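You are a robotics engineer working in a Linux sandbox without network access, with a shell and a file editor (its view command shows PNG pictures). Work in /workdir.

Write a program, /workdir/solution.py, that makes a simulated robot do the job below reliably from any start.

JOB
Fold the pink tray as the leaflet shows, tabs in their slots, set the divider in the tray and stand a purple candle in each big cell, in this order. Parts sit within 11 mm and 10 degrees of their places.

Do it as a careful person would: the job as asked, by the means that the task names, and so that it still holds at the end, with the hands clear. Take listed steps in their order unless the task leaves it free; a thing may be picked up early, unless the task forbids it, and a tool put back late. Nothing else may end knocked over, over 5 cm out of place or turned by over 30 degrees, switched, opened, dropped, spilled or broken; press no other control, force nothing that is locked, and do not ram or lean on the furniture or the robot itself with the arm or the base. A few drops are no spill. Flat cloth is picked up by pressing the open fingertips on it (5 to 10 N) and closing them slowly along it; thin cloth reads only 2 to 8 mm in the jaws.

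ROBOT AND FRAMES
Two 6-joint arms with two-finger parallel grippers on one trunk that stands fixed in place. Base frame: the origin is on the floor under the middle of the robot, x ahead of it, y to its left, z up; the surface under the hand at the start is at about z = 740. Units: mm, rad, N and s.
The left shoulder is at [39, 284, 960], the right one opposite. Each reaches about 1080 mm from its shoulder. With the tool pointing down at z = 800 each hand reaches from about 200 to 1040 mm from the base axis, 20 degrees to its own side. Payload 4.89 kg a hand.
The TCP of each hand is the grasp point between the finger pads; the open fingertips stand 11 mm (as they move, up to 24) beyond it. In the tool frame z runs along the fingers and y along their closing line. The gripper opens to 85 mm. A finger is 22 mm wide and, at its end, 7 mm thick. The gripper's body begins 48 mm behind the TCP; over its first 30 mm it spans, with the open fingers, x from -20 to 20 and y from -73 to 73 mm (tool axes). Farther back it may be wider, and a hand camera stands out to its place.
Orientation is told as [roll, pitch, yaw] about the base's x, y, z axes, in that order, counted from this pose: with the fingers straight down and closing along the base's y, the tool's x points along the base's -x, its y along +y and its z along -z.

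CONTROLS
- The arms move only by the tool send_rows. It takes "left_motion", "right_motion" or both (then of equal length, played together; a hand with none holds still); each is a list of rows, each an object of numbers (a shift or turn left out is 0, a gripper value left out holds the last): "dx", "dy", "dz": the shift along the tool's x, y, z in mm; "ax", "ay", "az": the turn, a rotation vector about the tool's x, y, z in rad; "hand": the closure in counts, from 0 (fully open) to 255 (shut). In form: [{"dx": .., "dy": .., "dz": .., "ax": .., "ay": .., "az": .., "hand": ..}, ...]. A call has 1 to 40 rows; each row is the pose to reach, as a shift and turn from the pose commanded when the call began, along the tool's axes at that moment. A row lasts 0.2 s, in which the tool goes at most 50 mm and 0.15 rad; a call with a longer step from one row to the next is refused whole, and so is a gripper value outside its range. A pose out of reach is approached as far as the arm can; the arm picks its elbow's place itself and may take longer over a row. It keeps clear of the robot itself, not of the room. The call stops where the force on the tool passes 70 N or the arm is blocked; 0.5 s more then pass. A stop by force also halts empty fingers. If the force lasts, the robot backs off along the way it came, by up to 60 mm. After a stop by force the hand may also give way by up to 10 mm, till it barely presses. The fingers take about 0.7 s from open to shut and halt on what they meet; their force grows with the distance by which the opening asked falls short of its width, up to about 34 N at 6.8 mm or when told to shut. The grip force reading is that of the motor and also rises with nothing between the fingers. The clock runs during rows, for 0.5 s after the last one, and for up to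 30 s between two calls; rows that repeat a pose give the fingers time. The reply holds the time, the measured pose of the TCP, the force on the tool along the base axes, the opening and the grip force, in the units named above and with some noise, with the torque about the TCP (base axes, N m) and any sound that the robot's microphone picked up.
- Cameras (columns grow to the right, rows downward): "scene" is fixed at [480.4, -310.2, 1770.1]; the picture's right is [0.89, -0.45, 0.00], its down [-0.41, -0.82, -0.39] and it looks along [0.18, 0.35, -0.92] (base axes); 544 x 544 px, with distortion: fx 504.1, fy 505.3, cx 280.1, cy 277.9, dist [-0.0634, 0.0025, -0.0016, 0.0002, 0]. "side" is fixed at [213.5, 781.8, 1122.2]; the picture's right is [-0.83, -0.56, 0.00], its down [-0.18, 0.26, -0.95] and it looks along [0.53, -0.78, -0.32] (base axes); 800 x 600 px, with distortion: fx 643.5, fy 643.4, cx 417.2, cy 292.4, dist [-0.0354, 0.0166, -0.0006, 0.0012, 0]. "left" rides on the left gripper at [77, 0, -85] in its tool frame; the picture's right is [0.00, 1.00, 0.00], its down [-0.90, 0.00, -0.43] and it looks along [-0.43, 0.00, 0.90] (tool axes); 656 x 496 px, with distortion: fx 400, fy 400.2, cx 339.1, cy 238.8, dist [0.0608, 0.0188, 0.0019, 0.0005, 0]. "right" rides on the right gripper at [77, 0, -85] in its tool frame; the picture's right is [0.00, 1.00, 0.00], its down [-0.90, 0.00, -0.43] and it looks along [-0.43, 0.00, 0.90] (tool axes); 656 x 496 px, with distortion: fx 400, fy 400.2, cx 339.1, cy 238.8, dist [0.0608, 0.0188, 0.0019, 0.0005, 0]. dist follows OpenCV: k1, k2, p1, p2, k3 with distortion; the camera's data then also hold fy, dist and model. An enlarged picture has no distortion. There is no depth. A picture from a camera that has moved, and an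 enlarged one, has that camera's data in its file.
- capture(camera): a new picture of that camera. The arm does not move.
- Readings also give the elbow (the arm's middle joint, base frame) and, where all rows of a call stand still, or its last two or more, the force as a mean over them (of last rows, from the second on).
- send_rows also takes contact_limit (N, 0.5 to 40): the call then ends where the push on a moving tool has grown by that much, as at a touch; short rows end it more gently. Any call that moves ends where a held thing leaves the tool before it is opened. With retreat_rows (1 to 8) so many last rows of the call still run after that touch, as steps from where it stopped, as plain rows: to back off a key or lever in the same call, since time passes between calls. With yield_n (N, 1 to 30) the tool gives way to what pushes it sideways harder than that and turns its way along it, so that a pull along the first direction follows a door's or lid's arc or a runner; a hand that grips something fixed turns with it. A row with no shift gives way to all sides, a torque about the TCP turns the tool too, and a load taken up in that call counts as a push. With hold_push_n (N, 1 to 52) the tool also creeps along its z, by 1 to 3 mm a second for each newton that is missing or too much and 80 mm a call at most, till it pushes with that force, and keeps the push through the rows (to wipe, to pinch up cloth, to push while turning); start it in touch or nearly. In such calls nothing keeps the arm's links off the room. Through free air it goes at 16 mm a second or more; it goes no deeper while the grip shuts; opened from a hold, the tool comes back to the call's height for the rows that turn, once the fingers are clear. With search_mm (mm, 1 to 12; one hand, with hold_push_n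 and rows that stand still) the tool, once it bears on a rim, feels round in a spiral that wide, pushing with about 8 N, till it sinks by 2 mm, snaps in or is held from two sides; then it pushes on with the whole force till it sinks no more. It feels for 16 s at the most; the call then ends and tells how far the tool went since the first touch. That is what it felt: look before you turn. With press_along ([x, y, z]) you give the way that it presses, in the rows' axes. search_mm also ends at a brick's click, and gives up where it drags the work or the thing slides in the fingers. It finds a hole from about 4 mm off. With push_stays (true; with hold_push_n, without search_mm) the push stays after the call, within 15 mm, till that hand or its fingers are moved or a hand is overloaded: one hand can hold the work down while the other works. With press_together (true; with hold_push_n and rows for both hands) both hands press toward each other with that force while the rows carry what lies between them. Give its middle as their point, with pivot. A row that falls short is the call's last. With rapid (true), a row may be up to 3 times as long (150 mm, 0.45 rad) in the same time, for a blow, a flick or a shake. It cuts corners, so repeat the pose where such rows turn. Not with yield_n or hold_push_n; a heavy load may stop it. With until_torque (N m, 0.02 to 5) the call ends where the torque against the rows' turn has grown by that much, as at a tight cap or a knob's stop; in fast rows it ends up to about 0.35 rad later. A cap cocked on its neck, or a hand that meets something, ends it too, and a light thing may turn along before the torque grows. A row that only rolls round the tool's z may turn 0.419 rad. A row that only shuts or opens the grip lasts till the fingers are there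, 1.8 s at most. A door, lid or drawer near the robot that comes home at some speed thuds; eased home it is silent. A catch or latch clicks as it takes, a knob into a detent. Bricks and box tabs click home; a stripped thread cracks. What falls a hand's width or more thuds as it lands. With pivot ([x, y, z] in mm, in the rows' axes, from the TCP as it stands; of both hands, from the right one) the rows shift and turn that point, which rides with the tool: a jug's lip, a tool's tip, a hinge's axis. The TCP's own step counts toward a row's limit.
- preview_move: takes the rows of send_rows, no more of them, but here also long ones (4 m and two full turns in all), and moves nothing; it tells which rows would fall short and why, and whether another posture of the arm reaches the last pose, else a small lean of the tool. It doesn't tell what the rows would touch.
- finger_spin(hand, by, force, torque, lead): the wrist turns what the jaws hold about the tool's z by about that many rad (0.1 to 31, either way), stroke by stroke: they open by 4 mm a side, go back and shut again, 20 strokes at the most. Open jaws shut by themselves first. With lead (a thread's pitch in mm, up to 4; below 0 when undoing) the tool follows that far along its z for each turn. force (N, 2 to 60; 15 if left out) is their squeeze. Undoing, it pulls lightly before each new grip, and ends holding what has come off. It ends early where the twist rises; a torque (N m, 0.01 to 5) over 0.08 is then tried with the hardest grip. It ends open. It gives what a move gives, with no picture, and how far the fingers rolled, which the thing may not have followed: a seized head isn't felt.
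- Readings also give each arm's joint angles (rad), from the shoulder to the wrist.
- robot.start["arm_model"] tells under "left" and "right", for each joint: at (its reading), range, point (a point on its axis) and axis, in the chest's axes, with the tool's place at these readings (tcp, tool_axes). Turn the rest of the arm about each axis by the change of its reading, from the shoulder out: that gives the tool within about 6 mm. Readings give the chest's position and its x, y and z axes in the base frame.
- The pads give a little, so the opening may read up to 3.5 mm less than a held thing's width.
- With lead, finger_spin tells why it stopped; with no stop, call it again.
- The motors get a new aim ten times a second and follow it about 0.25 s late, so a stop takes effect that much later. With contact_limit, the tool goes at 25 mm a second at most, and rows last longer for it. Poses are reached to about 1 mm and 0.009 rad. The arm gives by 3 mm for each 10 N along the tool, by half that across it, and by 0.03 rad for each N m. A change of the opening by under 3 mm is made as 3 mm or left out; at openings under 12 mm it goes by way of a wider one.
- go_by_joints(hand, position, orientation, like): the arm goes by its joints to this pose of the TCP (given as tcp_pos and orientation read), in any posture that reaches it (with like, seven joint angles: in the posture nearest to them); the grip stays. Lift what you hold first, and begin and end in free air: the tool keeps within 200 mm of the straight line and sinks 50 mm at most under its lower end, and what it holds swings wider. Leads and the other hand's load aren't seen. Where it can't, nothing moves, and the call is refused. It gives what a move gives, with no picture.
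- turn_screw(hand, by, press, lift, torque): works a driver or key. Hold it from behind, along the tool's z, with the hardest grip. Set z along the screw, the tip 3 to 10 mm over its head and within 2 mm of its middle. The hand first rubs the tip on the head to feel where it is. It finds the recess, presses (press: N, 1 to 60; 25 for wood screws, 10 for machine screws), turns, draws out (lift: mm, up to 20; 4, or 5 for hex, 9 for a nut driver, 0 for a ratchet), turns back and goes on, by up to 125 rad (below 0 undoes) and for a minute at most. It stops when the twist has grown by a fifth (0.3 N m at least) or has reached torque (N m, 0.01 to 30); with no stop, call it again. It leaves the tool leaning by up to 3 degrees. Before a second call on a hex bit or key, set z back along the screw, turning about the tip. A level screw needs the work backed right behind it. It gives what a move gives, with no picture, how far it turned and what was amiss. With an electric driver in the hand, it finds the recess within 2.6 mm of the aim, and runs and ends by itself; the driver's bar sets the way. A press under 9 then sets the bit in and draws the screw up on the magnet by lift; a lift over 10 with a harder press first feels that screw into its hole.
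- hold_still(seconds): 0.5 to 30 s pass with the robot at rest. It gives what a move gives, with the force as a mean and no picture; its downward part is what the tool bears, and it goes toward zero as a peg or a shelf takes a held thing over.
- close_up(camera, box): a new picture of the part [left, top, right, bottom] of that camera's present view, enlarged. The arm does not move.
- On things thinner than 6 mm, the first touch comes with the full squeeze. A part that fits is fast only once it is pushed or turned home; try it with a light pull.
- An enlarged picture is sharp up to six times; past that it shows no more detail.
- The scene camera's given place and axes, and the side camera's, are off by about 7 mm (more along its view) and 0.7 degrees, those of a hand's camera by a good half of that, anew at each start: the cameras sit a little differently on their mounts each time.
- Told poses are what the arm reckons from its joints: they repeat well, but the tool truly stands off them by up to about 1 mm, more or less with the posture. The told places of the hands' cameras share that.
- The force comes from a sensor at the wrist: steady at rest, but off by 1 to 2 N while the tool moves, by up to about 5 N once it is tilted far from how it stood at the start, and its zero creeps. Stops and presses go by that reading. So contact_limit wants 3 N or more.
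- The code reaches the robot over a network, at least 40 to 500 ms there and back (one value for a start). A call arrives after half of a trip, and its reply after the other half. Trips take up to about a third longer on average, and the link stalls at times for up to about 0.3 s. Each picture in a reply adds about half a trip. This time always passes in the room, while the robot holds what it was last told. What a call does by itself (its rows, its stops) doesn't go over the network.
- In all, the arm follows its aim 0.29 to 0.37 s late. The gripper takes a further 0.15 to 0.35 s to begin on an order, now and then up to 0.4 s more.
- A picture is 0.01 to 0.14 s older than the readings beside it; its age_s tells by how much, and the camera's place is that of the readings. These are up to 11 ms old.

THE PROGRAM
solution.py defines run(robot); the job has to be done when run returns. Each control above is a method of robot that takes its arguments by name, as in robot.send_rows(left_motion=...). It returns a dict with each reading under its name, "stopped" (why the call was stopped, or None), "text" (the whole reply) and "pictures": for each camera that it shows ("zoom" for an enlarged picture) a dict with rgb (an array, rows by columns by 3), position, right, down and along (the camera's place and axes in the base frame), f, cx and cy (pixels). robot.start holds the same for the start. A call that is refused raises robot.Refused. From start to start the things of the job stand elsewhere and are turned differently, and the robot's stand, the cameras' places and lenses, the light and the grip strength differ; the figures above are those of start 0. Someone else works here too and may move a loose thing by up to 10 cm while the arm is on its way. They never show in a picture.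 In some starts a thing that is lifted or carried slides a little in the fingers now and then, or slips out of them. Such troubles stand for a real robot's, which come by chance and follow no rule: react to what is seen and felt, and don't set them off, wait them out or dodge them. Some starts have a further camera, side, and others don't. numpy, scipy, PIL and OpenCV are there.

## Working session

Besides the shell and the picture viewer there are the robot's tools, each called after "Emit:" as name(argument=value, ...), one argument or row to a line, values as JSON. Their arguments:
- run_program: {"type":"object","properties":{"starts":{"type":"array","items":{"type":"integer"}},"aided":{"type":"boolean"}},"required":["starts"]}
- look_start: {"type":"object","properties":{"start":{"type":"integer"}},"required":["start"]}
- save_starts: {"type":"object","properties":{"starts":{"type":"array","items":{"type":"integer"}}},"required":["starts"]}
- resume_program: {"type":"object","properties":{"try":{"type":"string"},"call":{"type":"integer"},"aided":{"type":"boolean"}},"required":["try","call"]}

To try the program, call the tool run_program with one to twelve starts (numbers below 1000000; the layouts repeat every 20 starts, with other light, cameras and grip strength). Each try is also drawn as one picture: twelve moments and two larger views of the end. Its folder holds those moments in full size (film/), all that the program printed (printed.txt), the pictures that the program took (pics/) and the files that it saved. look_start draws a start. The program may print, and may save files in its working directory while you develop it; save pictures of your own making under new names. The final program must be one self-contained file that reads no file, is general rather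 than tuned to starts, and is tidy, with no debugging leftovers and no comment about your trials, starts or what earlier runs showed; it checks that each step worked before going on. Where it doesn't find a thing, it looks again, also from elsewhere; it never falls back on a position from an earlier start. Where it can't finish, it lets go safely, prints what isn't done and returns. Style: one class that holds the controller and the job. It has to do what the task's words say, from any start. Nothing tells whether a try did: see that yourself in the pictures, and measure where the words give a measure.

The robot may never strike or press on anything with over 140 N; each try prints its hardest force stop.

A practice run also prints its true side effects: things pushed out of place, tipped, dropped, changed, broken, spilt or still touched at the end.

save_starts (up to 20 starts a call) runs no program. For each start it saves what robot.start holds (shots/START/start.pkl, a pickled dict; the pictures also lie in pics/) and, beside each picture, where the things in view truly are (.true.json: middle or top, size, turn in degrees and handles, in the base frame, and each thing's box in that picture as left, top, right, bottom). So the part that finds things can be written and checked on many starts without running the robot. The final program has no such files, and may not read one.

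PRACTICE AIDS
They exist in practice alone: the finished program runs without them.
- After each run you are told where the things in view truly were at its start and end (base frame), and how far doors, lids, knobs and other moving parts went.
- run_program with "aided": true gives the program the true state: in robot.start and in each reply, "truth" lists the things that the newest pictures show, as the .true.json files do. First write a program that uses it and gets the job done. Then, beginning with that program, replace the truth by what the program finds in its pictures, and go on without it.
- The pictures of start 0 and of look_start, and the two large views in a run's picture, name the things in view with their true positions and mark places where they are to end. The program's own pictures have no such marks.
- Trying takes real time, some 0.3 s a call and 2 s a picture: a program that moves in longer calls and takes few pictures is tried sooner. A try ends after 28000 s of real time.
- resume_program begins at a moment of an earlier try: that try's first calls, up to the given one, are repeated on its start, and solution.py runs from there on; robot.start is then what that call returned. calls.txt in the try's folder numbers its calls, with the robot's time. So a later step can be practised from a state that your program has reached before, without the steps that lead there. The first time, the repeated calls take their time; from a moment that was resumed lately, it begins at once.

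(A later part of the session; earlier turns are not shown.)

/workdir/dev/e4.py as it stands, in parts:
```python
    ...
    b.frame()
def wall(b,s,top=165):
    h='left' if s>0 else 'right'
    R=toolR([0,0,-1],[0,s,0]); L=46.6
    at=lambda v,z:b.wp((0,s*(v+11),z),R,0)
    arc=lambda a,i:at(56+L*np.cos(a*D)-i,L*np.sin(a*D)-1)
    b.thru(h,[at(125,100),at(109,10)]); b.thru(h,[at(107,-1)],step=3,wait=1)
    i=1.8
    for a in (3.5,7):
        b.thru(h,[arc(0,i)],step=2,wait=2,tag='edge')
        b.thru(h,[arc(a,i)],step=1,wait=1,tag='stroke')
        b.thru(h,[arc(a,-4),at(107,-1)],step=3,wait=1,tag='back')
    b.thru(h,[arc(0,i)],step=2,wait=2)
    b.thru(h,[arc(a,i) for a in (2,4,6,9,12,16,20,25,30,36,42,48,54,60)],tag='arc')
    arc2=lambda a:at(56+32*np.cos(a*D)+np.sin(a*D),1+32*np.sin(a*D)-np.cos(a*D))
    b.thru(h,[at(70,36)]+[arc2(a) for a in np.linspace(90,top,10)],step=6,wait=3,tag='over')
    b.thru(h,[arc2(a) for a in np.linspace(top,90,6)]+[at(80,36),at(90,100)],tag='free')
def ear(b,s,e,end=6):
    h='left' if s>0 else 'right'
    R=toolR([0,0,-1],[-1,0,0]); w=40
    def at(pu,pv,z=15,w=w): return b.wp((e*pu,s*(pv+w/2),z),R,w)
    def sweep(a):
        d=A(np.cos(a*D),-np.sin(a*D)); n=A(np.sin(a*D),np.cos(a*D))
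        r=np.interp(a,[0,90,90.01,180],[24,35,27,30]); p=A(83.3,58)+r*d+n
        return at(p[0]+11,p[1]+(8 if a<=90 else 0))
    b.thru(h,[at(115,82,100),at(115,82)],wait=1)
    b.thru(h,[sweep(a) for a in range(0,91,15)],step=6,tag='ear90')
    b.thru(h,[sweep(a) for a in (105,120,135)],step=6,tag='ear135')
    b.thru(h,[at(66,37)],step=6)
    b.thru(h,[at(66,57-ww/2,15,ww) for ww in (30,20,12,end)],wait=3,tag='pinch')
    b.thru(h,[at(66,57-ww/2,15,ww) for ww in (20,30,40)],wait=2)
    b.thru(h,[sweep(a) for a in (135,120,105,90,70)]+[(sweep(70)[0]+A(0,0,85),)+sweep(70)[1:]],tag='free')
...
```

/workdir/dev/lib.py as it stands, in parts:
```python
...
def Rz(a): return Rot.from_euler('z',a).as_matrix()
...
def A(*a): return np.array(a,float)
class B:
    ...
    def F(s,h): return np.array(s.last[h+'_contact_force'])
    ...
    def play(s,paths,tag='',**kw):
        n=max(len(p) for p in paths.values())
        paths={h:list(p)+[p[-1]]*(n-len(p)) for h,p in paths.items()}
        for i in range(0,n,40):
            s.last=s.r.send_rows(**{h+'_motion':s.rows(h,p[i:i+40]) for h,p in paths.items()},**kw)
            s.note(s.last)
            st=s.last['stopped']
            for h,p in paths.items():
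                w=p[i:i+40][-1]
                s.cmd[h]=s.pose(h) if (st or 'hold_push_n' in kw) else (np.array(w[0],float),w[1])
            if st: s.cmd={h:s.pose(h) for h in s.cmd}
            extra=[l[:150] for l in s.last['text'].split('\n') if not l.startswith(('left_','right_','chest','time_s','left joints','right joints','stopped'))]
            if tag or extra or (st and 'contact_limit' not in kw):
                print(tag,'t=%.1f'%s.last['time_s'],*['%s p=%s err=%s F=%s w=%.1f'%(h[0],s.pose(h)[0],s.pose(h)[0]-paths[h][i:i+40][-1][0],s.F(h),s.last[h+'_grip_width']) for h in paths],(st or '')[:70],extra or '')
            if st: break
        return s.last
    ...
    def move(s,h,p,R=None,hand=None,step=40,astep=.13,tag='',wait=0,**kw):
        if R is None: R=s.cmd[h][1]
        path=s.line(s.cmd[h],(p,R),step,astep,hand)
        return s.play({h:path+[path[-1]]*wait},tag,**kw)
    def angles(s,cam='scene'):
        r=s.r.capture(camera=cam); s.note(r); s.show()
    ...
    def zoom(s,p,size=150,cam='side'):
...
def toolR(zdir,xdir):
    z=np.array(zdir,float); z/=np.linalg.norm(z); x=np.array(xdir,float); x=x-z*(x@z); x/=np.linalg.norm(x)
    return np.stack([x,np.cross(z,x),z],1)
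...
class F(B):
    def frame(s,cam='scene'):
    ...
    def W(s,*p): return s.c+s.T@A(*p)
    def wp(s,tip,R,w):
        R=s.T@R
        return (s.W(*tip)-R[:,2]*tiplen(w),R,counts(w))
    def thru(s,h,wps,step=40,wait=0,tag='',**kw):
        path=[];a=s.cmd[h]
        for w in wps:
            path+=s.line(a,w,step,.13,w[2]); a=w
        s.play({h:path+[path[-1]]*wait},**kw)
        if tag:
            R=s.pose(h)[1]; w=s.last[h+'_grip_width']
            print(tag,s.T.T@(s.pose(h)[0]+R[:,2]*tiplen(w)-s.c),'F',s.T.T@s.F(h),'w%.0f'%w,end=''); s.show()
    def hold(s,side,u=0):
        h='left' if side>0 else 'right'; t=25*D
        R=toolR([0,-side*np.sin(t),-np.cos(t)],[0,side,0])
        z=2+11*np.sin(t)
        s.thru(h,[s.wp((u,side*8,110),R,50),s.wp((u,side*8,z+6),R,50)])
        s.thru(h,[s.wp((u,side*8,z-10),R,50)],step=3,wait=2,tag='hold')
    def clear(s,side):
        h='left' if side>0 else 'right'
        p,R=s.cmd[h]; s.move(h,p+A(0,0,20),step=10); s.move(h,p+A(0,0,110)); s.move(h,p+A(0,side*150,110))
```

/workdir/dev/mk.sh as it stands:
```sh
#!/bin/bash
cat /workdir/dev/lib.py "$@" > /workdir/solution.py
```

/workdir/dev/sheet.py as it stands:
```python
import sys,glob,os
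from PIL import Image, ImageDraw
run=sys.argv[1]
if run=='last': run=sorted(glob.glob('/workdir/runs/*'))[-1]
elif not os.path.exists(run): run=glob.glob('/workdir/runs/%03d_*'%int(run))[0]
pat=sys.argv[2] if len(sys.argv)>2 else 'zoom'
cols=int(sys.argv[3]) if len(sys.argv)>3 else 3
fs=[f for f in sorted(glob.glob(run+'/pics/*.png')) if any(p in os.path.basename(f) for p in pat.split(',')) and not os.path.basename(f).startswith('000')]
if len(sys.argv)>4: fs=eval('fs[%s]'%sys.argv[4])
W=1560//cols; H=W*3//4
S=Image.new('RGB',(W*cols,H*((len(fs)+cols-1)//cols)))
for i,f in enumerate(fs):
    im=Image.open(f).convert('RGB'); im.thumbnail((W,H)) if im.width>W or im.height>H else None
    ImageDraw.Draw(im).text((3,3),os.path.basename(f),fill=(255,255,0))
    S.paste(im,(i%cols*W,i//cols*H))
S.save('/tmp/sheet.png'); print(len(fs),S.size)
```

Emit:
run_program(
  starts=[17],
  aided=true,
)

```text
start 17: the program ran to its end; ended at 165 s after 75 calls; force stops 1, the hardest at 70 N; side effects: market tray front is still touched; picture: runs/009_start17/film.png
truly, at the start (base frame, mm): pink tray middle [698.0, 60.0, 741.0], turned -23.0 degrees; card divider middle [614.0, -168.0, 762.0], turned 96.0 degrees; blossom candle middle [653.0, -342.0, 759.0], turned -6.0 degrees; blossom candle middle [756.0, -136.0, 773.0], turned 170.0 degrees; blossom candle middle [801.0, -261.0, 773.0], turned 42.0 degrees; pink tray left wall top middle [574.0, 114.0, 741.0], turned to -0.0 degrees (shut 90.0, open 0.0); pink tray left back ear middle [630.0, 174.0, 741.0], turned to 0.0 degrees (shut 90.0, open 0.0); pink tray left inner wall middle [551.0, 124.0, 741.0], turned to -0.0 degrees (shut 90.0, open 0.0); pink tray left outer wall middle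 [598.0, 103.0, 741.0], turned to 0.0 degrees (shut 90.0, open 0.0); pink tray left front ear middle [568.0, 31.0, 741.0], turned to -0.0 degrees (shut 90.0, open 0.0); pink tray back wall middle [730.0, 133.0, 741.0], turned to -0.0 degrees (shut 90.0, open 0.0); pink tray front wall middle [666.0, -13.0, 741.0], turned to -0.0 degrees (shut 90.0, open 0.0); candle board middle [715.0, -213.0, 746.0], turned -94.0 degrees; pink tray right back ear middle [828.0, 89.0, 741.0], turned to -0.0 degrees (shut 90.0, open 0.0); pink tray right outer wall middle [798.0, 16.0, 741.0], turned to 0.0 degrees (shut 90.0, open 0.0); pink tray right front ear middle [766.0, -54.0, 741.0], turned to -0.0 degrees (shut 90.0, open 0.0)
truly, at the end (base frame, mm): pink tray middle [668.0, 106.0, 749.0], turned -13.0 degrees; card divider middle [614.0, -168.0, 762.0], turned 96.0 degrees; blossom candle middle [653.0, -342.0, 759.0], turned -6.0 degrees; blossom candle middle [756.0, -136.0, 773.0], turned 170.0 degrees; blossom candle middle [801.0, -261.0, 773.0], turned 42.0 degrees; pink tray front wall middle [653.0, 42.0, 762.0], turned to 71.8 degrees (shut 90.0, open 0.0); pink tray right front ear middle [759.0, 22.0, 762.0], turned to 7.9 degrees (shut 90.0, open 0.0); pink tray right outer wall middle [774.0, 82.0, 749.0], turned to 0.5 degrees (shut 90.0, open 0.0); pink tray right back ear middle [786.0, 141.0, 779.0], turned to -7.4 degrees (shut 90.0, open 0.0); pink tray left front ear middle [576.0, 82.0, 771.0], turned to 87.7 degrees (shut 90.0, open 0.0); pink tray back wall middle [680.0, 162.0, 781.0], turned to 77.6 degrees (shut 90.0, open 0.0); pink tray right wall top middle [800.0, 76.0, 749.0], turned to 0.6 degrees (shut 90.0, open 0.0); pink tray right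 inner wall middle [824.0, 71.0, 750.0], turned to 0.7 degrees (shut 90.0, open 0.0); pink tray left outer wall middle [561.0, 130.0, 749.0], turned to 0.2 degrees (shut 90.0, open 0.0); pink tray left wall top middle [536.0, 136.0, 749.0], turned to 0.0 degrees (shut 90.0, open 0.0); pink tray left back ear middle [576.0, 189.0, 779.0], turned to -7.3 degrees (shut 90.0, open 0.0)
truly, parts that move: pink tray left wall top turns from 90 (shut) to 0 (open) degrees: -0 at the start, -0 to -0 on the way, 0 at the end; pink tray left back ear turns from 90 (shut) to 0 (open) degrees: 0 at the start, -21.6 to 0.2 on the way, -7.3 at the end; pink tray left inner wall turns from 90 (shut) to 0 (open) degrees: -0 at the start, -0 to -0 on the way, 0 at the end; pink tray left outer wall turns from 90 (shut) to 0 (open) degrees: 0 at the start, 0 to 0.2 on the way, 0.2 at the end; pink tray left front ear turns from 90 (shut) to 0 (open) degrees: -0 at the start, -27.2 to 162.2 on the way, 87.7 at the end; pink tray back wall turns from 90 (shut) to 0 (open) degrees: -0 at the start, -0 to 147.4 on the way, 77.6 at the end; pink tray front wall turns from 90 (shut) to 0 (open) degrees: -0 at the start, -0 to 149 on the way, 71.8 at the end; pink tray right back ear turns from 90 (shut) to 0 (open) degrees: -0 at the start, -21.6 to -0 on the way, -7.4 at the end
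15.2] F [-0.8  0.5  0.8] w40    bw=118 fw=64 lbe=-7 lfe=88 rbe=-7 rfe=8 tray [670.0, 106.0, 741.0] -14.0 tilt 0
 t=139.4 l p=[643.4 142.5 777.9] err=[-0.6  0.5  0.5] F=[-1.   2.4  0.2] w=40.0  ['stops so far: 1, the hardest at 70 N']
 t=142.7 l p=[643.8 144.5 784.1] err=[-0.2  2.5  4.9] F=[-4.9  8.6 12.3] w=16.5  ['stops so far: 1, the hardest at 70 N']
pinch [-67.   59.8  19.9] F [-7.7  6.3 12.3] w16    bw=131 fw=64 lbe=-7 lfe=88 rbe=-7 rfe=8 tray [670.0, 106.0, 741.0] -13.0 tilt 0
 t=145.2 l p=[644.5 146.2 786.5] err=[0.5 4.2 9.1] F=[0.4 0.9 1.1] w=19.7  ["left hand out of reach, approached as far as the arm can: row 1 (row 1: the arm can't take that pose from this posture; short by 0.0 mm and 0.052 rad)", 'stops so far: 1, the hardest at 70 N']
 t=148.5 l p=[605.1 151.5 862.8] err=[-0.8 -3.9  0.4] F=[-0.5 -0.4 -0.5] w=40.9  ['stops so far: 1, the hardest at 70 N']
free [-105.7   52.6  100.5] F [-0.3 -0.6 -0.5] w41    bw=78 fw=74 lbe=-7 lfe=88 rbe=-7 rfe=8 tray [666.0, 103.0, 750.0] -11.0 tilt 10
 t=151.2 l p=[830.1 125.9 780.7] err=[1.1 7.2 3.3] F=[0.3 0.5 0.3] w=40.9  ['stops so far: 1, the hardest at 70 N']
 t=154.9 l p=[795.6  83.6 778.8] err=[3.3 5.4 1.4] F=[-0.3  0.  -0.3] w=40.9  ['stops so far: 1, the hardest at 70 N']
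ear90 [96.5 58.  16.5] F [-0.3 -0.1 -0.3] w41    bw=78 fw=72 lbe=-7 lfe=88 rbe=-7 rfe=8 riw=1 rwt=1 tray [667.0, 105.0, 749.0] -13.0 tilt 8
 t=156.9 l p=[777.8  96.  779.4] err=[2.4 4.7 2. ] F=[-0.7 -0.8 -0.8] w=40.9  ['stops so far: 1, the hardest at 70 N']
ear135 [75.4 63.1 17.1] F [-0.4 -1.  -0.8] w41    bw=78 fw=72 lbe=-7 lfe=88 rbe=-7 rfe=8 riw=1 rwt=1 tray [667.0, 106.0, 749.0] -13.0 tilt 8
 t=158.0 l p=[769.2  99.1 779.1] err=[2.1 4.7 1.7] F=[ 0.  -0.2 -0.3] w=40.9  ['stops so far: 1, the hardest at 70 N']
 t=160.6 l p=[769.6  99.5 780.4] err=[2.5 5.1 1.2] F=[ 0.1  0.  -0.2] w=6.1  ['stops so far: 1, the hardest at 70 N']
pinch [66.5 63.6 16.2] F [ 0.1  0.  -0.2] w6    bw=78 fw=72 lbe=-7 lfe=88 rbe=-7 rfe=8 riw=1 rwt=1 tray [668.0, 106.0, 749.0] -13.0 tilt 8
 t=162.9 l p=[768.9  98.7 778.7] err=[1.8 4.3 1.3] F=[-0.2  0.2 -0.5] w=40.0  ['stops so far: 1, the hardest at 70 N']
 t=165.2 l p=[805.8  81.9 863.3] err=[1.5 3.3 0.9] F=[ 0.2 -0.2 -0.6] w=40.0  ['stops so far: 1, the hardest at 70 N']
free [106.7  60.2 100.9] F [ 0.3 -0.1 -0.6] w40    bw=78 fw=72 lbe=-7 lfe=88 rbe=-7 rfe=8 riw=1 rwt=1 tray [668.0, 106.0, 749.0] -13.0 tilt 8
    bw=78 fw=72 lbe=-7 lfe=88 rbe=-7 rfe=8 riw=1 rwt=1 tray [668.0, 106.0, 749.0] -13.0 tilt 8
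```

```bash
cd /workdir; head -c 3500 $(ls -d runs/*|tail -1)/printed.txt|cut -c1-200; python3 dev/sheet.py last zoom 3
```

```text
frame [698.   59.8 740. ] -23.2 False
    tray [698.0, 60.0, 741.0] -23.0 tilt 0
press [0.  1.  1.8] F [-1.   1.4  7.2] w80    tray [698.0, 60.0, 741.0] -23.0 tilt 0
slid t=9.0 l p=[675.4  67.9 755.2] err=[ 65.4 -22.1   4.1] F=[ 0.4 -0.3  2.6] w=79.2 stopped in row 3 (left hand): the held thing left the tool; the comman 
frame [685.  65. 740.] -21.1 False
    tray [685.0, 65.0, 741.0] -21.0 tilt 0
hold [ 0.9 -6.9  5.8] F [-3.1 -0.4 17.8] w52    tray [687.0, 65.0, 741.0] -21.0 tilt 0
edge [  0.2 114.    0.2] F [-0.2  6.   4.2] w0    tray [687.0, 65.0, 741.0] -21.0 tilt 0
stroke [  0.2 114.    1. ] F [1.2 7.7 0. ] w0    bw=2 tray [687.0, 65.0, 741.0] -21.0 tilt 0
back [  0.2 117.2  -0.1] F [-2.2 -1.8  4.5] w0    bw=1 tray [687.0, 65.0, 741.0] -21.0 tilt 0
edge [  0.5 113.9   0.1] F [0.8 4.2 3.7] w0    bw=1 tray [687.0, 65.0, 741.0] -21.0 tilt 0
stroke [  0.2 113.4   4.4] F [ 1.1  6.3 -0.9] w0    bw=6 tray [687.0, 65.0, 741.0] -21.0 tilt 0
back [ -0.2 117.6   0.3] F [-1.5 -0.6  3. ] w0    bw=1 tray [687.0, 64.0, 741.0] -21.0 tilt 0
arc [-0.3 90.1 39.4] F [-0.6  2.8  2.1] w0    bw=62 tray [687.0, 64.0, 741.0] -21.0 tilt 0
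over [ 0.4 40.1 18.6] F [-4.7 13.9 18.8] w0    bw=147 lbe=-22 rbe=-22 tray [687.0, 64.0, 741.0] -21.0 tilt 0
free [ -0.  101.2  99.8] F [ 0.  -0.3  0.1] w0    bw=78 lbe=-7 rbe=-7 tray [687.0, 64.0, 741.0] -21.0 tilt 0
    bw=78 lbe=-7 rbe=-7 tray [687.0, 64.0, 741.0] -21.0 tilt 0
 t=48.0 r p=[679.1  49.  775.1] err=[ 0.2 -0.4 -0.4] F=[-1.5  0.2 -0.3] w=48.7 stopped in row 3 (right hand): the held thing left the tool; the comma 
hold [0.3 8.4 6.1] F [-3.3 -0.4 21.3] w51    bw=78 lbe=-7 rbe=-7 tray [687.0, 64.0, 741.0] -21.0 tilt 0
edge [   0.  -114.1   -0.1] F [ 0.5 -7.5  2.8] w0    bw=78 lbe=-7 rbe=-7 tray [687.0, 64.0, 741.0] -21.0 tilt 0
stroke [  -0.  -114.     1.4] F [ 0.8 -7.2 -0.3] w0    bw=78 fw=2 lbe=-7 rbe=-7 tray [687.0, 64.0, 741.0] -21.0 tilt 0
back [  -0.  -118.2    0.3] F [ 0.7 -0.1  1.7] w0    bw=78 fw=1 lbe=-7 rbe=-7 tray [687.0, 64.0, 741.0] -21.0 tilt 0
edge [  -0.7 -114.    -0.2] F [-1.8 -7.1  3.1] w0    bw=78 fw=1 lbe=-7 rbe=-7 tray [687.0, 64.0, 741.0] -21.0 tilt 0
stroke [  -0.5 -113.5    3.5] F [-0.6 -5.3 -1. ] w0    bw=78 fw=6 lbe=-7 rbe=-7 tray [687.0, 64.0, 741.0] -21.0 tilt 0
back [  -0.4 -117.5   -0.2] F [ 1.  -0.   2.3] w0    bw=78 fw=1 lbe=-7 rbe=-7 tray [687.0, 64.0, 741.0] -21.0 tilt 0
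arc [ -0.1 -90.   40.5] F [ 0.8 -3.4  0.8] w0    bw=78 fw=62 lbe=-7 rbe=-7 tray [687.0, 64.0, 741.0] -21.0 tilt 0
over [  0.7 -36.9  18.9] F [ -2.1 -15.6  18. ] w0    bw=78 fw=149 lbe=-7 lfe=-27 rbe=-7 rfe=-27 tray [687.0, 65.0, 741.0] -21.0 tilt 0
free [  -0.3 -101.2  100.5] F [ 0.2 -0.  -0.7] w0    bw=78 fw=81 lbe=-7 lfe=-10 rbe=-7 rfe=-10 tray [688.0, 65.0, 741.0] -21.0 tilt 0
    bw=78 fw=81 lbe=-7 lfe=-10 rbe=-7 rfe=-10 tray [688.0, 65.0, 741.0] -21.0 tilt 0
ear90 [-95.8 -51.   15.1] F [-0.3 -0.8 -0.1] w40    bw=78 fw=89 lbe=-7 lfe=84 rbe=-7 rfe=-10 tray [688.0, 65.0, 741.0] -21.0 tilt 0
ear135 [-75.1 -57.4  15.3] F [-0.6  0.4  0.4] w40    bw=78 fw=84 lbe=-7 lfe=132 rbe=-7 rfe=-10 tray [688.0, 65.0, 741.0] -21.0 tilt 0
 t=96.5 r p=[602.7  36.6 780.1] err=[-0.2  1.   0.9] F=[-0.1 -0.1  0. ] w=11.6 stopped in row 3 (left hand): the force on the tool passed its limit a ['stops so far: 1, the hardest at 70 N']
pinch [-66.5 -55.9  15.8] F [-0.1 -0.1  0. ] w12    bw=78 fw=85 lbe=-7 lfe=162 rbe=-7 rfe=-10 row=1 tray [688.0, 62.0, 741.0] -21.0 tilt 0
 t=98.4 r p=[603.3  35.6 777.5] err=[ 0.4 -0.   0.1] F=[-0.1  0
3 (1560, 390)
```

View /tmp/sheet.png

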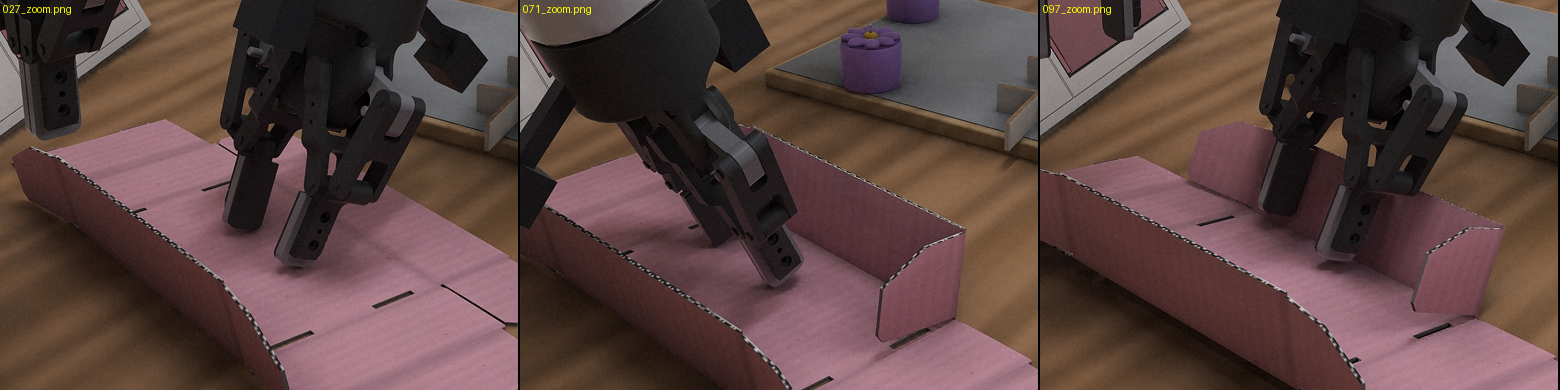

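```bash
cd /workdir; tail -c +3200 runs/009_start17/printed.txt | head -c 2600 |cut -c1-230; sed -n 36,50p runs/009_start17/calls.txt | tr '\n' ';'
```

```text
w 3 (left hand): the force on the tool passed its limit a ['stops so far: 1, the hardest at 70 N']
pinch [-66.5 -55.9  15.8] F [-0.1 -0.1  0. ] w12    bw=78 fw=85 lbe=-7 lfe=162 rbe=-7 rfe=-10 row=1 tray [688.0, 62.0, 741.0] -21.0 tilt 0
 t=98.4 r p=[603.3  35.6 777.5] err=[ 0.4 -0.   0.1] F=[-0.1  0.   0.2] w=39.7  ['stops so far: 1, the hardest at 70 N']
 t=100.8 r p=[565.9  51.7 862.8] err=[0.2 0.3 0.4] F=[ 0.   0.  -0.5] w=39.7  ['stops so far: 1, the hardest at 70 N']
free [-106.2  -55.4  100.4] F [ 0.   0.  -0.5] w40    bw=78 fw=79 lbe=-7 lfe=88 rbe=-7 rfe=-10 row=1 tray [688.0, 62.0, 741.0] -21.0 tilt 0
 t=103.5 r p=[755.4 -72.5 777.6] err=[-0.1 -0.9  0.2] F=[ 0.1 -0.4  0.1] w=39.7  ['stops so far: 1, the hardest at 70 N']
 t=107.2 r p=[756.1 -17.3 777.5] err=[ 0.6 -0.4  0.1] F=[ 0.3 -0.8  0.2] w=39.7  ['stops so far: 1, the hardest at 70 N']
ear90 [ 96.  -51.2  15.1] F [ 0.6 -0.6  0.2] w40    bw=78 fw=91 lbe=-7 lfe=88 rbe=-7 rfe=9 tray [686.0, 86.0, 741.0] -9.0 tilt 0
 t=109.2 r p=[734.6 -15.6 777.4] err=[ 0.4 -0.3 -0. ] F=[ 0.4 -0.2 -0.1] w=39.7  ['stops so far: 1, the hardest at 70 N']
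ear135 [ 75.4 -57.3  15. ] F [ 0.4 -0.  -0.1] w40    bw=78 fw=87 lbe=-7 lfe=88 rbe=-7 rfe=8 tray [674.0, 96.0, 741.0] -14.0 tilt 0
 t=110.3 r p=[726.5 -12.  777.8] err=[ 0.5 -0.   0.4] F=[ 1.2 -1.  -0.1] w=39.7  ['stops so far: 1, the hardest at 70 N']
 t=112.9 r p=[726.4 -12.1 779.3] err=[ 0.4 -0.1  0.1] F=[ 0.2 -0.3 -0.2] w=6.4  ['stops so far: 1, the hardest at 70 N']
pinch [ 66.4 -57.   15.1] F [ 0.3 -0.2 -0.2] w6    bw=78 fw=81 lbe=-7 lfe=88 rbe=-7 rfe=8 tray [669.0, 102.0, 741.0] -16.0 tilt 0
 t=115.4 r p=[726.  -12.2 777.3] err=[-0.  -0.2 -0.1] F=[ 0.2 -0.8  0.3] w=40.3  ['stops so far: 1, the hardest at 70 N']
 t=117.8 r p=[764.6 -25.4 862.7] err=[ 0.5 -0.   0.3] F=[ 0.  -0.4 -0.1] w=40.3  ['stops so far: 1, the hardest at 70 N']
free [106.9 -55.7 100.3] F [ 0.1 -0.4 -0.1] w40    bw=78 fw=81 lbe=-7 lfe=88 rbe=-7 rfe=8 tray [669.0, 103.0, 741.0] -16.0 tilt 0
    bw=78 fw=81 lbe=-7 lfe=88 rbe=-7 rfe=8 tray [669.0, 103.0, 741.0] -16.0 tilt 0
 t=119.2 l p=[692.2  81.4 784.8] err=[-0.3  0.1 -0.9] F=[-0.4 -1.   1.1] w=48.7  ['stops so far: 1, the hardest at 70 N']
 t=120.6 l p=[692.3  81.1 875.7] err=[-0.2 -0.2  0. ] F=[-0.1 -1.1  0.4] w=48.7  ['stops so far: 1, the hardest at 70 N']
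 t=122.1 l p=[692.4 231.3 875.3] err=[-0.1  0.  -0.4] F=[ 0.  -0.9  1.1] w=48.7  ['stops so far: 1, the hardest at 70 N']
 t=126.0 r p=[680.2  48.7 774.2] err=[ 1.3 -0.7  2.7] F=[-1.9 -1.1  5.4] w=50.5  ['stops so far: 1, the hardest at 70 N']
 t=128.4 r p=[680.4  48.1 770.4] err=[
36 75.7 s send_rows;37 80.8 s send_rows;38 83.3 s send_rows;39 83.4 s capture;40 87.6 s send_rows;41 91.3 s send_rows;42 93.3 s send_rows;43 94.4 s send_rows;44 96.5 s send_rows;45 98.4 s send_rows;46 100.8 s send_rows;47 103.5 s send_rows;48 107.2 s send_rows;49 109.2 s send_rows;50 110.3 s send_rows;
```

```bash
cd /workdir; sed -i "s/'left joints','right joints','stopped'))/'left joints','right joints','stopped','stops so far'))/" dev/lib.py
cat > dev/e5.py <<'E'
def run(robot):
    b=F(robot)
    R=toolR([0,0,-1],[0,1,0])
    for dz,step,dx,da in ((0.5,10,-40,0),(-2,10,40,0),(-2,3,-40,0),(-5,10,40,0),(-5,25,-40,0),(-2,10,0,20),(-2,10,0,-20),(-5,10,-30,25)):
        b.frame('left')
        b.thru('left',[b.wp((0,0,50),R,85.2),b.wp((0,0,8),R,85.2)])
        b.thru('left',[b.wp((0,0,dz),R,85.2)],step=3,wait=2,tag='press')
        b.c=b.c+A(dx,0,0); b.T=Rz(da*D)@b.T
        b.move('left',*b.wp((0,0,dz),R,85.2)[:2],step=step,astep=.06,wait=2,tag='slid')
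        print('>>> want',b.c,'%.1f'%(b.yaw/D+da),dz,step)
        b.thru('left',[b.wp((0,0,10),R,85.2)],step=5);b.thru('left',[b.wp((0,0,50),R,85.2)])
    b.frame()
E
dev/mk.sh dev/e5.py; sed -i "s/b.frame('left')/b.frame('side')/" solution.py
```

```text
(no output)
```

Emit:
run_program(
  starts=[17],
  aided=true,
)

```text
start 17: the program ran to its end; ended at 70 s after 49 calls; force stops 0; side effects: none; picture: runs/010_start17/film.png
truly, at the start (base frame, mm): pink tray middle [698.0, 60.0, 741.0], turned -23.0 degrees; card divider middle [614.0, -168.0, 762.0], turned 96.0 degrees; blossom candle middle [653.0, -342.0, 759.0], turned -6.0 degrees; blossom candle middle [756.0, -136.0, 773.0], turned 170.0 degrees; blossom candle middle [801.0, -261.0, 773.0], turned 42.0 degrees; pink tray left wall top middle [574.0, 114.0, 741.0], turned to -0.0 degrees (shut 90.0, open 0.0); pink tray left back ear middle [630.0, 174.0, 741.0], turned to 0.0 degrees (shut 90.0, open 0.0); pink tray left inner wall middle [551.0, 124.0, 741.0], turned to -0.0 degrees (shut 90.0, open 0.0); pink tray left outer wall middle [598.0, 103.0, 741.0], turned to 0.0 degrees (shut 90.0, open 0.0); pink tray left front ear middle [568.0, 31.0, 741.0], turned to -0.0 degrees (shut 90.0, open 0.0); pink tray back wall middle [730.0, 133.0, 741.0], turned to -0.0 degrees (shut 90.0, open 0.0); pink tray front wall middle [666.0, -13.0, 741.0], turned to -0.0 degrees (shut 90.0, open 0.0); candle board middle [715.0, -213.0, 746.0], turned -94.0 degrees; pink tray right back ear middle [828.0, 89.0, 741.0], turned to -0.0 degrees (shut 90.0, open 0.0); pink tray right outer wall middle [798.0, 16.0, 741.0], turned to 0.0 degrees (shut 90.0, open 0.0); pink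 tray right front ear middle [766.0, -54.0, 741.0], turned to -0.0 degrees (shut 90.0, open 0.0)
truly, at the end (base frame, mm): pink tray middle [670.0, 61.0, 741.0], turned -20.0 degrees; card divider middle [614.0, -168.0, 762.0], turned 96.0 degrees; blossom candle middle [653.0, -342.0, 759.0], turned -6.0 degrees; blossom candle middle [756.0, -136.0, 773.0], turned 170.0 degrees; blossom candle middle [801.0, -261.0, 773.0], turned 42.0 degrees; pink tray front wall middle [644.0, -14.0, 741.0], turned to 0.5 degrees (shut 90.0, open 0.0); pink tray back wall middle [697.0, 136.0, 741.0], turned to 0.4 degrees (shut 90.0, open 0.0); pink tray left outer wall middle [567.0, 98.0, 741.0], turned to 0.1 degrees (shut 90.0, open 0.0); pink tray left front ear middle [543.0, 24.0, 741.0], turned to 0.2 degrees (shut 90.0, open 0.0); pink tray right outer wall middle [773.0, 24.0, 741.0], turned to 0.3 degrees (shut 90.0, open 0.0); pink tray left wall top middle [543.0, 107.0, 741.0], turned to -0.0 degrees (shut 90.0, open 0.0); pink tray left back ear middle [595.0, 171.0, 741.0], turned to 0.2 degrees (shut 90.0, open 0.0); pink tray right front ear middle [745.0, -48.0, 741.0], turned to 0.7 degrees (shut 90.0, open 0.0); pink tray right wall top middle [798.0, 16.0, 741.0], turned to 0.0 degrees (shut 90.0, open 0.0); pink tray right back ear middle [798.0, 99.0, 741.0], turned to 0.7 degrees (shut 90.0, open 0.0); pink tray left inner wall middle [519.0, 115.0, 741.0], turned to -0.0 degrees (shut 90.0, open 0.0)
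truly, parts that move: pink tray left wall top turns from 90 (shut) to 0 (open) degrees: -0 at the start, -0.1 to -0 on the way, -0 at the end; pink tray left back ear turns from 90 (shut) to 0 (open) degrees: 0 at the start, 0 to 0.2 on the way, 0.2 at the end; pink tray left inner wall turns from 90 (shut) to 0 (open) degrees: -0 at the start, -0 to -0 on the way, -0 at the end; pink tray left outer wall turns from 90 (shut) to 0 (open) degrees: 0 at the start, 0 to 0.4 on the way, 0.1 at the end; pink tray left front ear turns from 90 (shut) to 0 (open) degrees: -0 at the start, -0 to 0.2 on the way, 0.2 at the end; pink tray back wall turns from 90 (shut) to 0 (open) degrees: -0 at the start, -0 to 0.4 on the way, 0.4 at the end; pink tray front wall turns from 90 (shut) to 0 (open) degrees: -0 at the start, -0 to 0.5 on the way, 0.5 at the end; pink tray right back ear turns from 90 (shut) to 0 (open) degrees: -0 at the start, -0 to 0.7 on the way, 0.7 at the end
lse
    tray [681.0, 58.0, 741.0] -23.0 tilt 0
press [0.1 1.1 1.6] F [-2.2 -0.1  8.3] w86    tray [681.0, 58.0, 741.0] -23.0 tilt 0
slid t=16.2 l p=[720.5  57.6 752.4] err=[-0.5 -0.2  3.3] F=[-3.5 -1.   7.9] w=86.1  
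>>> want [721.   57.8 740. ] -23.2 -2 10
frame [706.   59.6 740. ] -23.0 False
    tray [706.0, 60.0, 741.0] -23.0 tilt 0
press [0.3 0.5 1.8] F [-2.2  0.3  8.8] w86    tray [706.0, 60.0, 741.0] -23.0 tilt 0
slid t=26.0 l p=[667.9  60.1 752.3] err=[1.9 0.5 3.2] F=[2.6 0.8 5.9] w=86.1  
>>> want [666.   59.6 740. ] -23.0 -2 3
frame [680.6  56.8 740. ] -23.5 False
    tray [681.0, 57.0, 741.0] -23.0 tilt 0
press [0.1 0.2 1.5] F [-3.3 -0.1 13.7] w86    tray [681.0, 57.0, 741.0] -23.0 tilt 0
slid t=34.3 l p=[719.8  56.7 752. ] err=[-0.8 -0.1  5.9] F=[-6.  -1.8 13.5] w=86.4  
>>> want [720.6  56.8 740. ] -23.5 -5 10
frame [707.   58.8 740. ] -23.2 False
    tray [707.0, 59.0, 741.0] -23.0 tilt 0
press [0.7 0.3 1.4] F [-3.3 -0.3 11.8] w86    tray [707.0, 59.0, 741.0] -23.0 tilt 0
slid t=42.1 l p=[669.4  59.6 751.8] err=[2.4 0.8 5.7] F=[3.3 1.3 9.7] w=86.7  
>>> want [667.   58.8 740. ] -23.2 -5 25
 t=43.1 l p=[667.3  59.3 756.2] err=[ 0.3  0.5 -4.9] F=[-0.7  0.   0.4] w=85.3 stopped in row 3 (left hand): the held thing left the tool; the comman 
frame [685.6  55.8 740. ] -23.7 False
    rbe=1 rfe=1 row=1 tray [686.0, 56.0, 741.0] -24.0 tilt 0
press [ 0.1 -0.1  1.6] F [-2.1 -0.6  8.8] w86    rbe=1 rfe=1 row=1 tray [686.0, 56.0, 741.0] -24.0 tilt 0
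slid t=50.0 l p=[686.2  55.8 752.6] err=[0.6 0.  3.5] F=[-0.2  1.6  7.4] w=85.5  
>>> want [685.6  55.8 740. ] -3.7 -2 10
frame [685.4  55.6 740. ] -23.7 False
    rbe=1 rfe=1 row=1 tray [685.0, 56.0, 741.0] -24.0 tilt 0
press [ 0.1 -0.   1.5] F [-2.7 -1.2  8.2] w86    rbe=1 rfe=1 row=1 tray [685.0, 56.0, 741.0] -24.0 tilt 0
slid t=58.7 l p=[686.1  55.1 752.6] err=[ 0.7 -0.5  3.5] F=[-1.  -2.9  7.8] w=85.5  
>>> want [685.4  55.6 740. ] -43.7 -2 10
frame [685.4  55.8 740. ] -23.7 False
    rbe=1 rfe=1 row=1 tray [685.0, 56.0, 741.0] -24.0 tilt 0
press [ 0.6 -0.3  1.5] F [-3.6 -0.8 12.2] w86    rbe=1 rfe=1 row=1 tray [685.0, 56.0, 741.0] -24.0 tilt 0
slid t=67.9 l p=[657.8  54.5 752. ] err=[ 2.4 -1.3  5.9] F=[ 3.6 -2.3 10.6] w=86.4  
>>> want [655.4  55.8 740. ] 1.3 -5 10
 t=69.2 l p=[655.   55.4 759.4] err=[-0.4 -0.4 -1.7] F=[-0.5 -0.2  0.3] w=85.3 stopped in row 4 (left hand): the held thing left the tool; the comman 
frame [670.  61. 740.] -19.7 False
    rbe=1 rfe=1 tray [670.0, 61.0, 741.0] -20.0 tilt 0
```

```bash
cd /workdir; cat > dev/e5.py <<'E'
def run(robot):
    b=F(robot)
    V=toolR([0,0,-1],[0,1,0]); t=25*D; Tl=toolR([0,-np.sin(t),-np.cos(t)],[0,1,0])
    def drag(R,w,u,dz,dx,dy,da=0):
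        b.frame('side')
        b.thru('left',[b.wp((u,0,50),R,w),b.wp((u,0,dz+10),R,w)])
        b.thru('left',[b.wp((u,0,dz),R,w)],step=3,wait=2,tag='press')
        b.c=b.W(u,0,0)+A(dx,dy,0); b.T=Rz(da*D)@b.T
        b.move('left',*b.wp((0,0,dz),R,w)[:2],step=10,astep=.06,wait=2,tag='slid')
        print('>>> want',b.W(-u,0,0),'%.1f'%(b.yaw/D+da))
        b.thru('left',[b.wp((0,0,15),R,w)],step=5);b.thru('left',[b.wp((0,0,50),R,w)])
    drag(V,0,0,-2,0,100)
    drag(Tl,0,0,2,-50,0)
    drag(toolR([0,0,-1],[-1,0,0]),85.2,-160,-1,0,0,-15)
    drag(V,0,-160,-1,0,60)
    # edge push
    b.frame('side')
    b.thru('left',[b.wp((-160,70,50),V,0),b.wp((-160,70,-.7),V,0)],step=10,wait=2,tag='down')
    b.thru('left',[b.wp((-160,-20,-.7),V,0)],step=10,wait=2,tag='push')
    b.thru('left',[b.wp((-160,-15,50),V,0)])
    b.frame('side')
E
dev/mk.sh dev/e5.py
```

```text
(no output)
```

Emit:
run_program(
  starts=[17],
  aided=true,
)

```text
start 17: the program ran to its end; ended at 50 s after 29 calls; force stops 0; side effects: none; picture: runs/011_start17/film.png
truly, at the start (base frame, mm): pink tray middle [698.0, 60.0, 741.0], turned -23.0 degrees; card divider middle [614.0, -168.0, 762.0], turned 96.0 degrees; blossom candle middle [653.0, -342.0, 759.0], turned -6.0 degrees; blossom candle middle [756.0, -136.0, 773.0], turned 170.0 degrees; blossom candle middle [801.0, -261.0, 773.0], turned 42.0 degrees; pink tray left wall top middle [574.0, 114.0, 741.0], turned to -0.0 degrees (shut 90.0, open 0.0); pink tray left back ear middle [630.0, 174.0, 741.0], turned to 0.0 degrees (shut 90.0, open 0.0); pink tray left inner wall middle [551.0, 124.0, 741.0], turned to -0.0 degrees (shut 90.0, open 0.0); pink tray left outer wall middle [598.0, 103.0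, 741.0], turned to 0.0 degrees (shut 90.0, open 0.0); pink tray left front ear middle [568.0, 31.0, 741.0], turned to -0.0 degrees (shut 90.0, open 0.0); pink tray back wall middle [730.0, 133.0, 741.0], turned to -0.0 degrees (shut 90.0, open 0.0); pink tray front wall middle [666.0, -13.0, 741.0], turned to -0.0 degrees (shut 90.0, open 0.0); candle board middle [715.0, -213.0, 746.0], turned -94.0 degrees; pink tray right back ear middle [828.0, 89.0, 741.0], turned to -0.0 degrees (shut 90.0, open 0.0); pink tray right outer wall middle [798.0, 16.0, 741.0], turned to 0.0 degrees (shut 90.0, open 0.0); pink tray right front ear middle [766.0, -54.0, 741.0], turned to -0.0 degrees (shut 90.0, open 0.0)
truly, at the end (base frame, mm): pink tray middle [638.0, 90.0, 741.0], turned -21.0 degrees; card divider middle [614.0, -168.0, 762.0], turned 96.0 degrees; blossom candle middle [653.0, -342.0, 759.0], turned -6.0 degrees; blossom candle middle [756.0, -136.0, 773.0], turned 170.0 degrees; blossom candle middle [801.0, -261.0, 773.0], turned 42.0 degrees; pink tray left back ear middle [566.0, 202.0, 741.0], turned to 0.0 degrees (shut 90.0, open 0.0); pink tray left inner wall middle [488.0, 149.0, 741.0], turned to 0.1 degrees (shut 90.0, open 0.0); pink tray left wall top middle [512.0, 140.0, 741.0], turned to -0.1 degrees (shut 90.0, open 0.0); pink tray left outer wall middle [536.0, 130.0, 741.0], turned to -0.0 degrees (shut 90.0, open 0.0); pink tray back wall middle [667.0, 165.0, 741.0], turned to 0.3 degrees (shut 90.0, open 0.0); pink tray left front ear middle [509.0, 57.0, 741.0], turned to 0.1 degrees (shut 90.0, open 0.0); pink tray front wall middle [609.0, 16.0, 741.0], turned to 0.1 degrees (shut 90.0, open 0.0); pink tray right back ear middle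 [766.0, 124.0, 741.0], turned to 0.0 degrees (shut 90.0, open 0.0); pink tray right outer wall middle [740.0, 51.0, 741.0], turned to 0.0 degrees (shut 90.0, open 0.0); pink tray right wall top middle [764.0, 41.0, 741.0], turned to 0.0 degrees (shut 90.0, open 0.0); pink tray right front ear middle [710.0, -21.0, 741.0], turned to 0.1 degrees (shut 90.0, open 0.0)
truly, parts that move: pink tray left wall top turns from 90 (shut) to 0 (open) degrees: -0 at the start, -0.1 to -0 on the way, -0.1 at the end; pink tray left back ear turns from 90 (shut) to 0 (open) degrees: 0 at the start, 0 to 0 on the way, 0 at the end; pink tray left inner wall turns from 90 (shut) to 0 (open) degrees: -0 at the start, -0 to 0.2 on the way, 0.1 at the end; pink tray left outer wall turns from 90 (shut) to 0 (open) degrees: 0 at the start, -0.1 to 0.1 on the way, -0 at the end; pink tray left front ear turns from 90 (shut) to 0 (open) degrees: -0 at the start, -0 to 0.1 on the way, 0.1 at the end; pink tray back wall turns from 90 (shut) to 0 (open) degrees: -0 at the start, -0 to 0.3 on the way, 0.3 at the end; pink tray front wall turns from 90 (shut) to 0 (open) degrees: -0 at the start, -0 to 0.1 on the way, 0.1 at the end; pink tray right back ear turns from 90 (shut) to 0 (open) degrees: -0 at the start, -0 to -0 on the way, 0 at the end
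frame [698.   59.8 740. ] -23.2 False
    tray [698.0, 60.0, 741.0] -23.0 tilt 0
press [0.2 0.6 2. ] F [-2.3  0.1  8.5] w0    tray [698.0, 60.0, 741.0] -23.0 tilt 0
slid t=9.8 l p=[698.5 159.  765.8] err=[ 0.5 -0.8  3.8] F=[-1.2 -3.4  9.2] w=0.0  
>>> want [698.  159.8 740. ] -23.2
frame [703.  116.8 740. ] -24.4 False
    tray [703.0, 117.0, 741.0] -24.0 tilt 0
press [0.1 0.8 6.1] F [-3.  -1.4 10.3] w0    tray [703.0, 117.0, 741.0] -24.0 tilt 0
slid t=18.4 l p=[660.3 127.  768.1] err=[3.1 1.  4.3] F=[ 3.7  0.3 11.6] w=0.0  
>>> want [653.  116.8 740. ] -24.4
frame [673.4 114.  740. ] -24.0 False
    tray [673.0, 114.0, 741.0] -24.0 tilt 0
press [-159.7    0.4    1.4] F [-1.6 -0.9  8.1] w86    tray [673.0, 114.0, 741.0] -24.0 tilt 0
slid t=28.7 l p=[528.1 178.8 752.5] err=[ 0.9 -0.2  2.4] F=[-0.6 -0.8  5.7] w=85.5  
>>> want [651.6  78.4 740. ] -39.0
frame [653.6  80.6 740. ] -37.8 False
    tray [654.0, 81.0, 741.0] -38.0 tilt 0
press [-160.3    0.     1.8] F [-2.2 -0.9  6.4] w0    tray [654.0, 81.0, 741.0] -38.0 tilt 0
slid t=39.3 l p=[527.4 237.8 765.8] err=[ 0.1 -1.   2.8] F=[-1.3 -4.5  9.1] w=0.0  
>>> want [653.6 140.6 740. ] -37.8
frame [651.2 119.8 740. ] -40.2 False
    tray [651.0, 120.0, 741.0] -40.0 tilt 0
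down [-160.5   70.4    0.2] F [-0.4 -1.2  2. ] w0    tray [651.0, 120.0, 741.0] -40.0 tilt 0
push [-160.3  -19.5   -0.2] F [0.1 2.3 3.4] w0    tray [638.0, 91.0, 741.0] -21.0 tilt 0
frame [637.8  90.4 740. ] -21.4 False
    tray [638.0, 90.0, 741.0] -21.0 tilt 0
```

```bash
cd /workdir; python3 - <<'E'
s=open('dev/lib.py').read()
s=s.replace("p,R=s.cmd[h]; s.move(h,p+A(0,0,20),step=10); s.move(h,p+A(0,0,110)); s.move(h,p+A(0,side*150,110))",
"p,R=s.cmd[h]; s.move(h,p+A(0,0,20),step=10); s.move(h,p+A(0,0,20),step=10); s.move(h,p+A(0,0,110)); s.move(h,p+A(0,side*150,110))")
s=s.replace("def hold(s,side,u=0):","def hold(s,side,u=0,w=50):").replace("R,50)","R,w)")
open('dev/lib.py','w').write(s)
s=open('dev/e4.py').read()
s=s[s.index('def wall'):s.index('def run')]
s=s.replace("top=165","top=143").replace("step=2,wait=2,tag='edge')","step=2,wait=2)").replace(",tag='stroke'","").replace(",tag='back'","").replace(",tag='arc'","")
s=s.replace("def wall(b,s,top=143):","def wall(b,s,top=143,dwell=0):").replace("    b.thru(h,[arc2(a) for a in np.linspace(top,90,6)]","    if dwell: b.r.hold_still(seconds=dwell)\n    b.thru(h,[arc2(a) for a in np.linspace(top,90,6)]")
s=s.replace("end=6","end=17").replace("(30,20,12,end)","(32,24,end)").replace(",tag='ear90'","").replace(",tag='ear135'","").replace("(20,30,40)","(24,32,40)")
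s+='''
def place(b):
    V=toolR([0,0,-1],[0,1,0]); b.frame()
    b.thru('left',[b.wp((-160,70,50),V,0),b.wp((-160,70,0),V,0)],step=10,wait=2)
    b.thru('left',[b.wp((-152,-36,0),V,0)],step=10,wait=2)
    b.thru('left',[b.wp((-152,-31,50),V,0)])
    b.frame('side')
    d=A(600,90,740)-b.c; e=b.T.T@d/0.62; o=-0.19*e
    b.thru('left',[b.wp(o+A(0,0,50),V,0),b.wp(o+A(0,0,8),V,0)]);b.thru('left',[b.wp(o+A(0,0,-1),V,0)],step=3,wait=1)
    b.thru('left',[b.wp(o+e+A(0,0,-1),V,0)],step=15,wait=1); b.thru('left',[b.wp(o+e+A(0,0,100),V,0),b.wp((0,200,120),V,0)])
    b.frame('side')
'''
open('dev/fold1.py','w').write(s)
E
cat > dev/e6.py <<'E'
def run(robot):
    b=F(robot)
    place(b)
    b.hold(-1); wall(b,1,dwell=15)
    b.clear(-1); b.hold(1); wall(b,-1); b.angles('scene')
    ear(b,-1,-1); ear(b,-1,1); b.zoom(b.W(0,0,40),130)
    b.clear(1); b.hold(-1); b.angles('side')
    ear(b,1,-1); ear(b,1,1); b.zoom(b.W(0,0,40),130)
E
dev/mk.sh dev/fold1.py dev/e6.py
```

```text
(no output)
```

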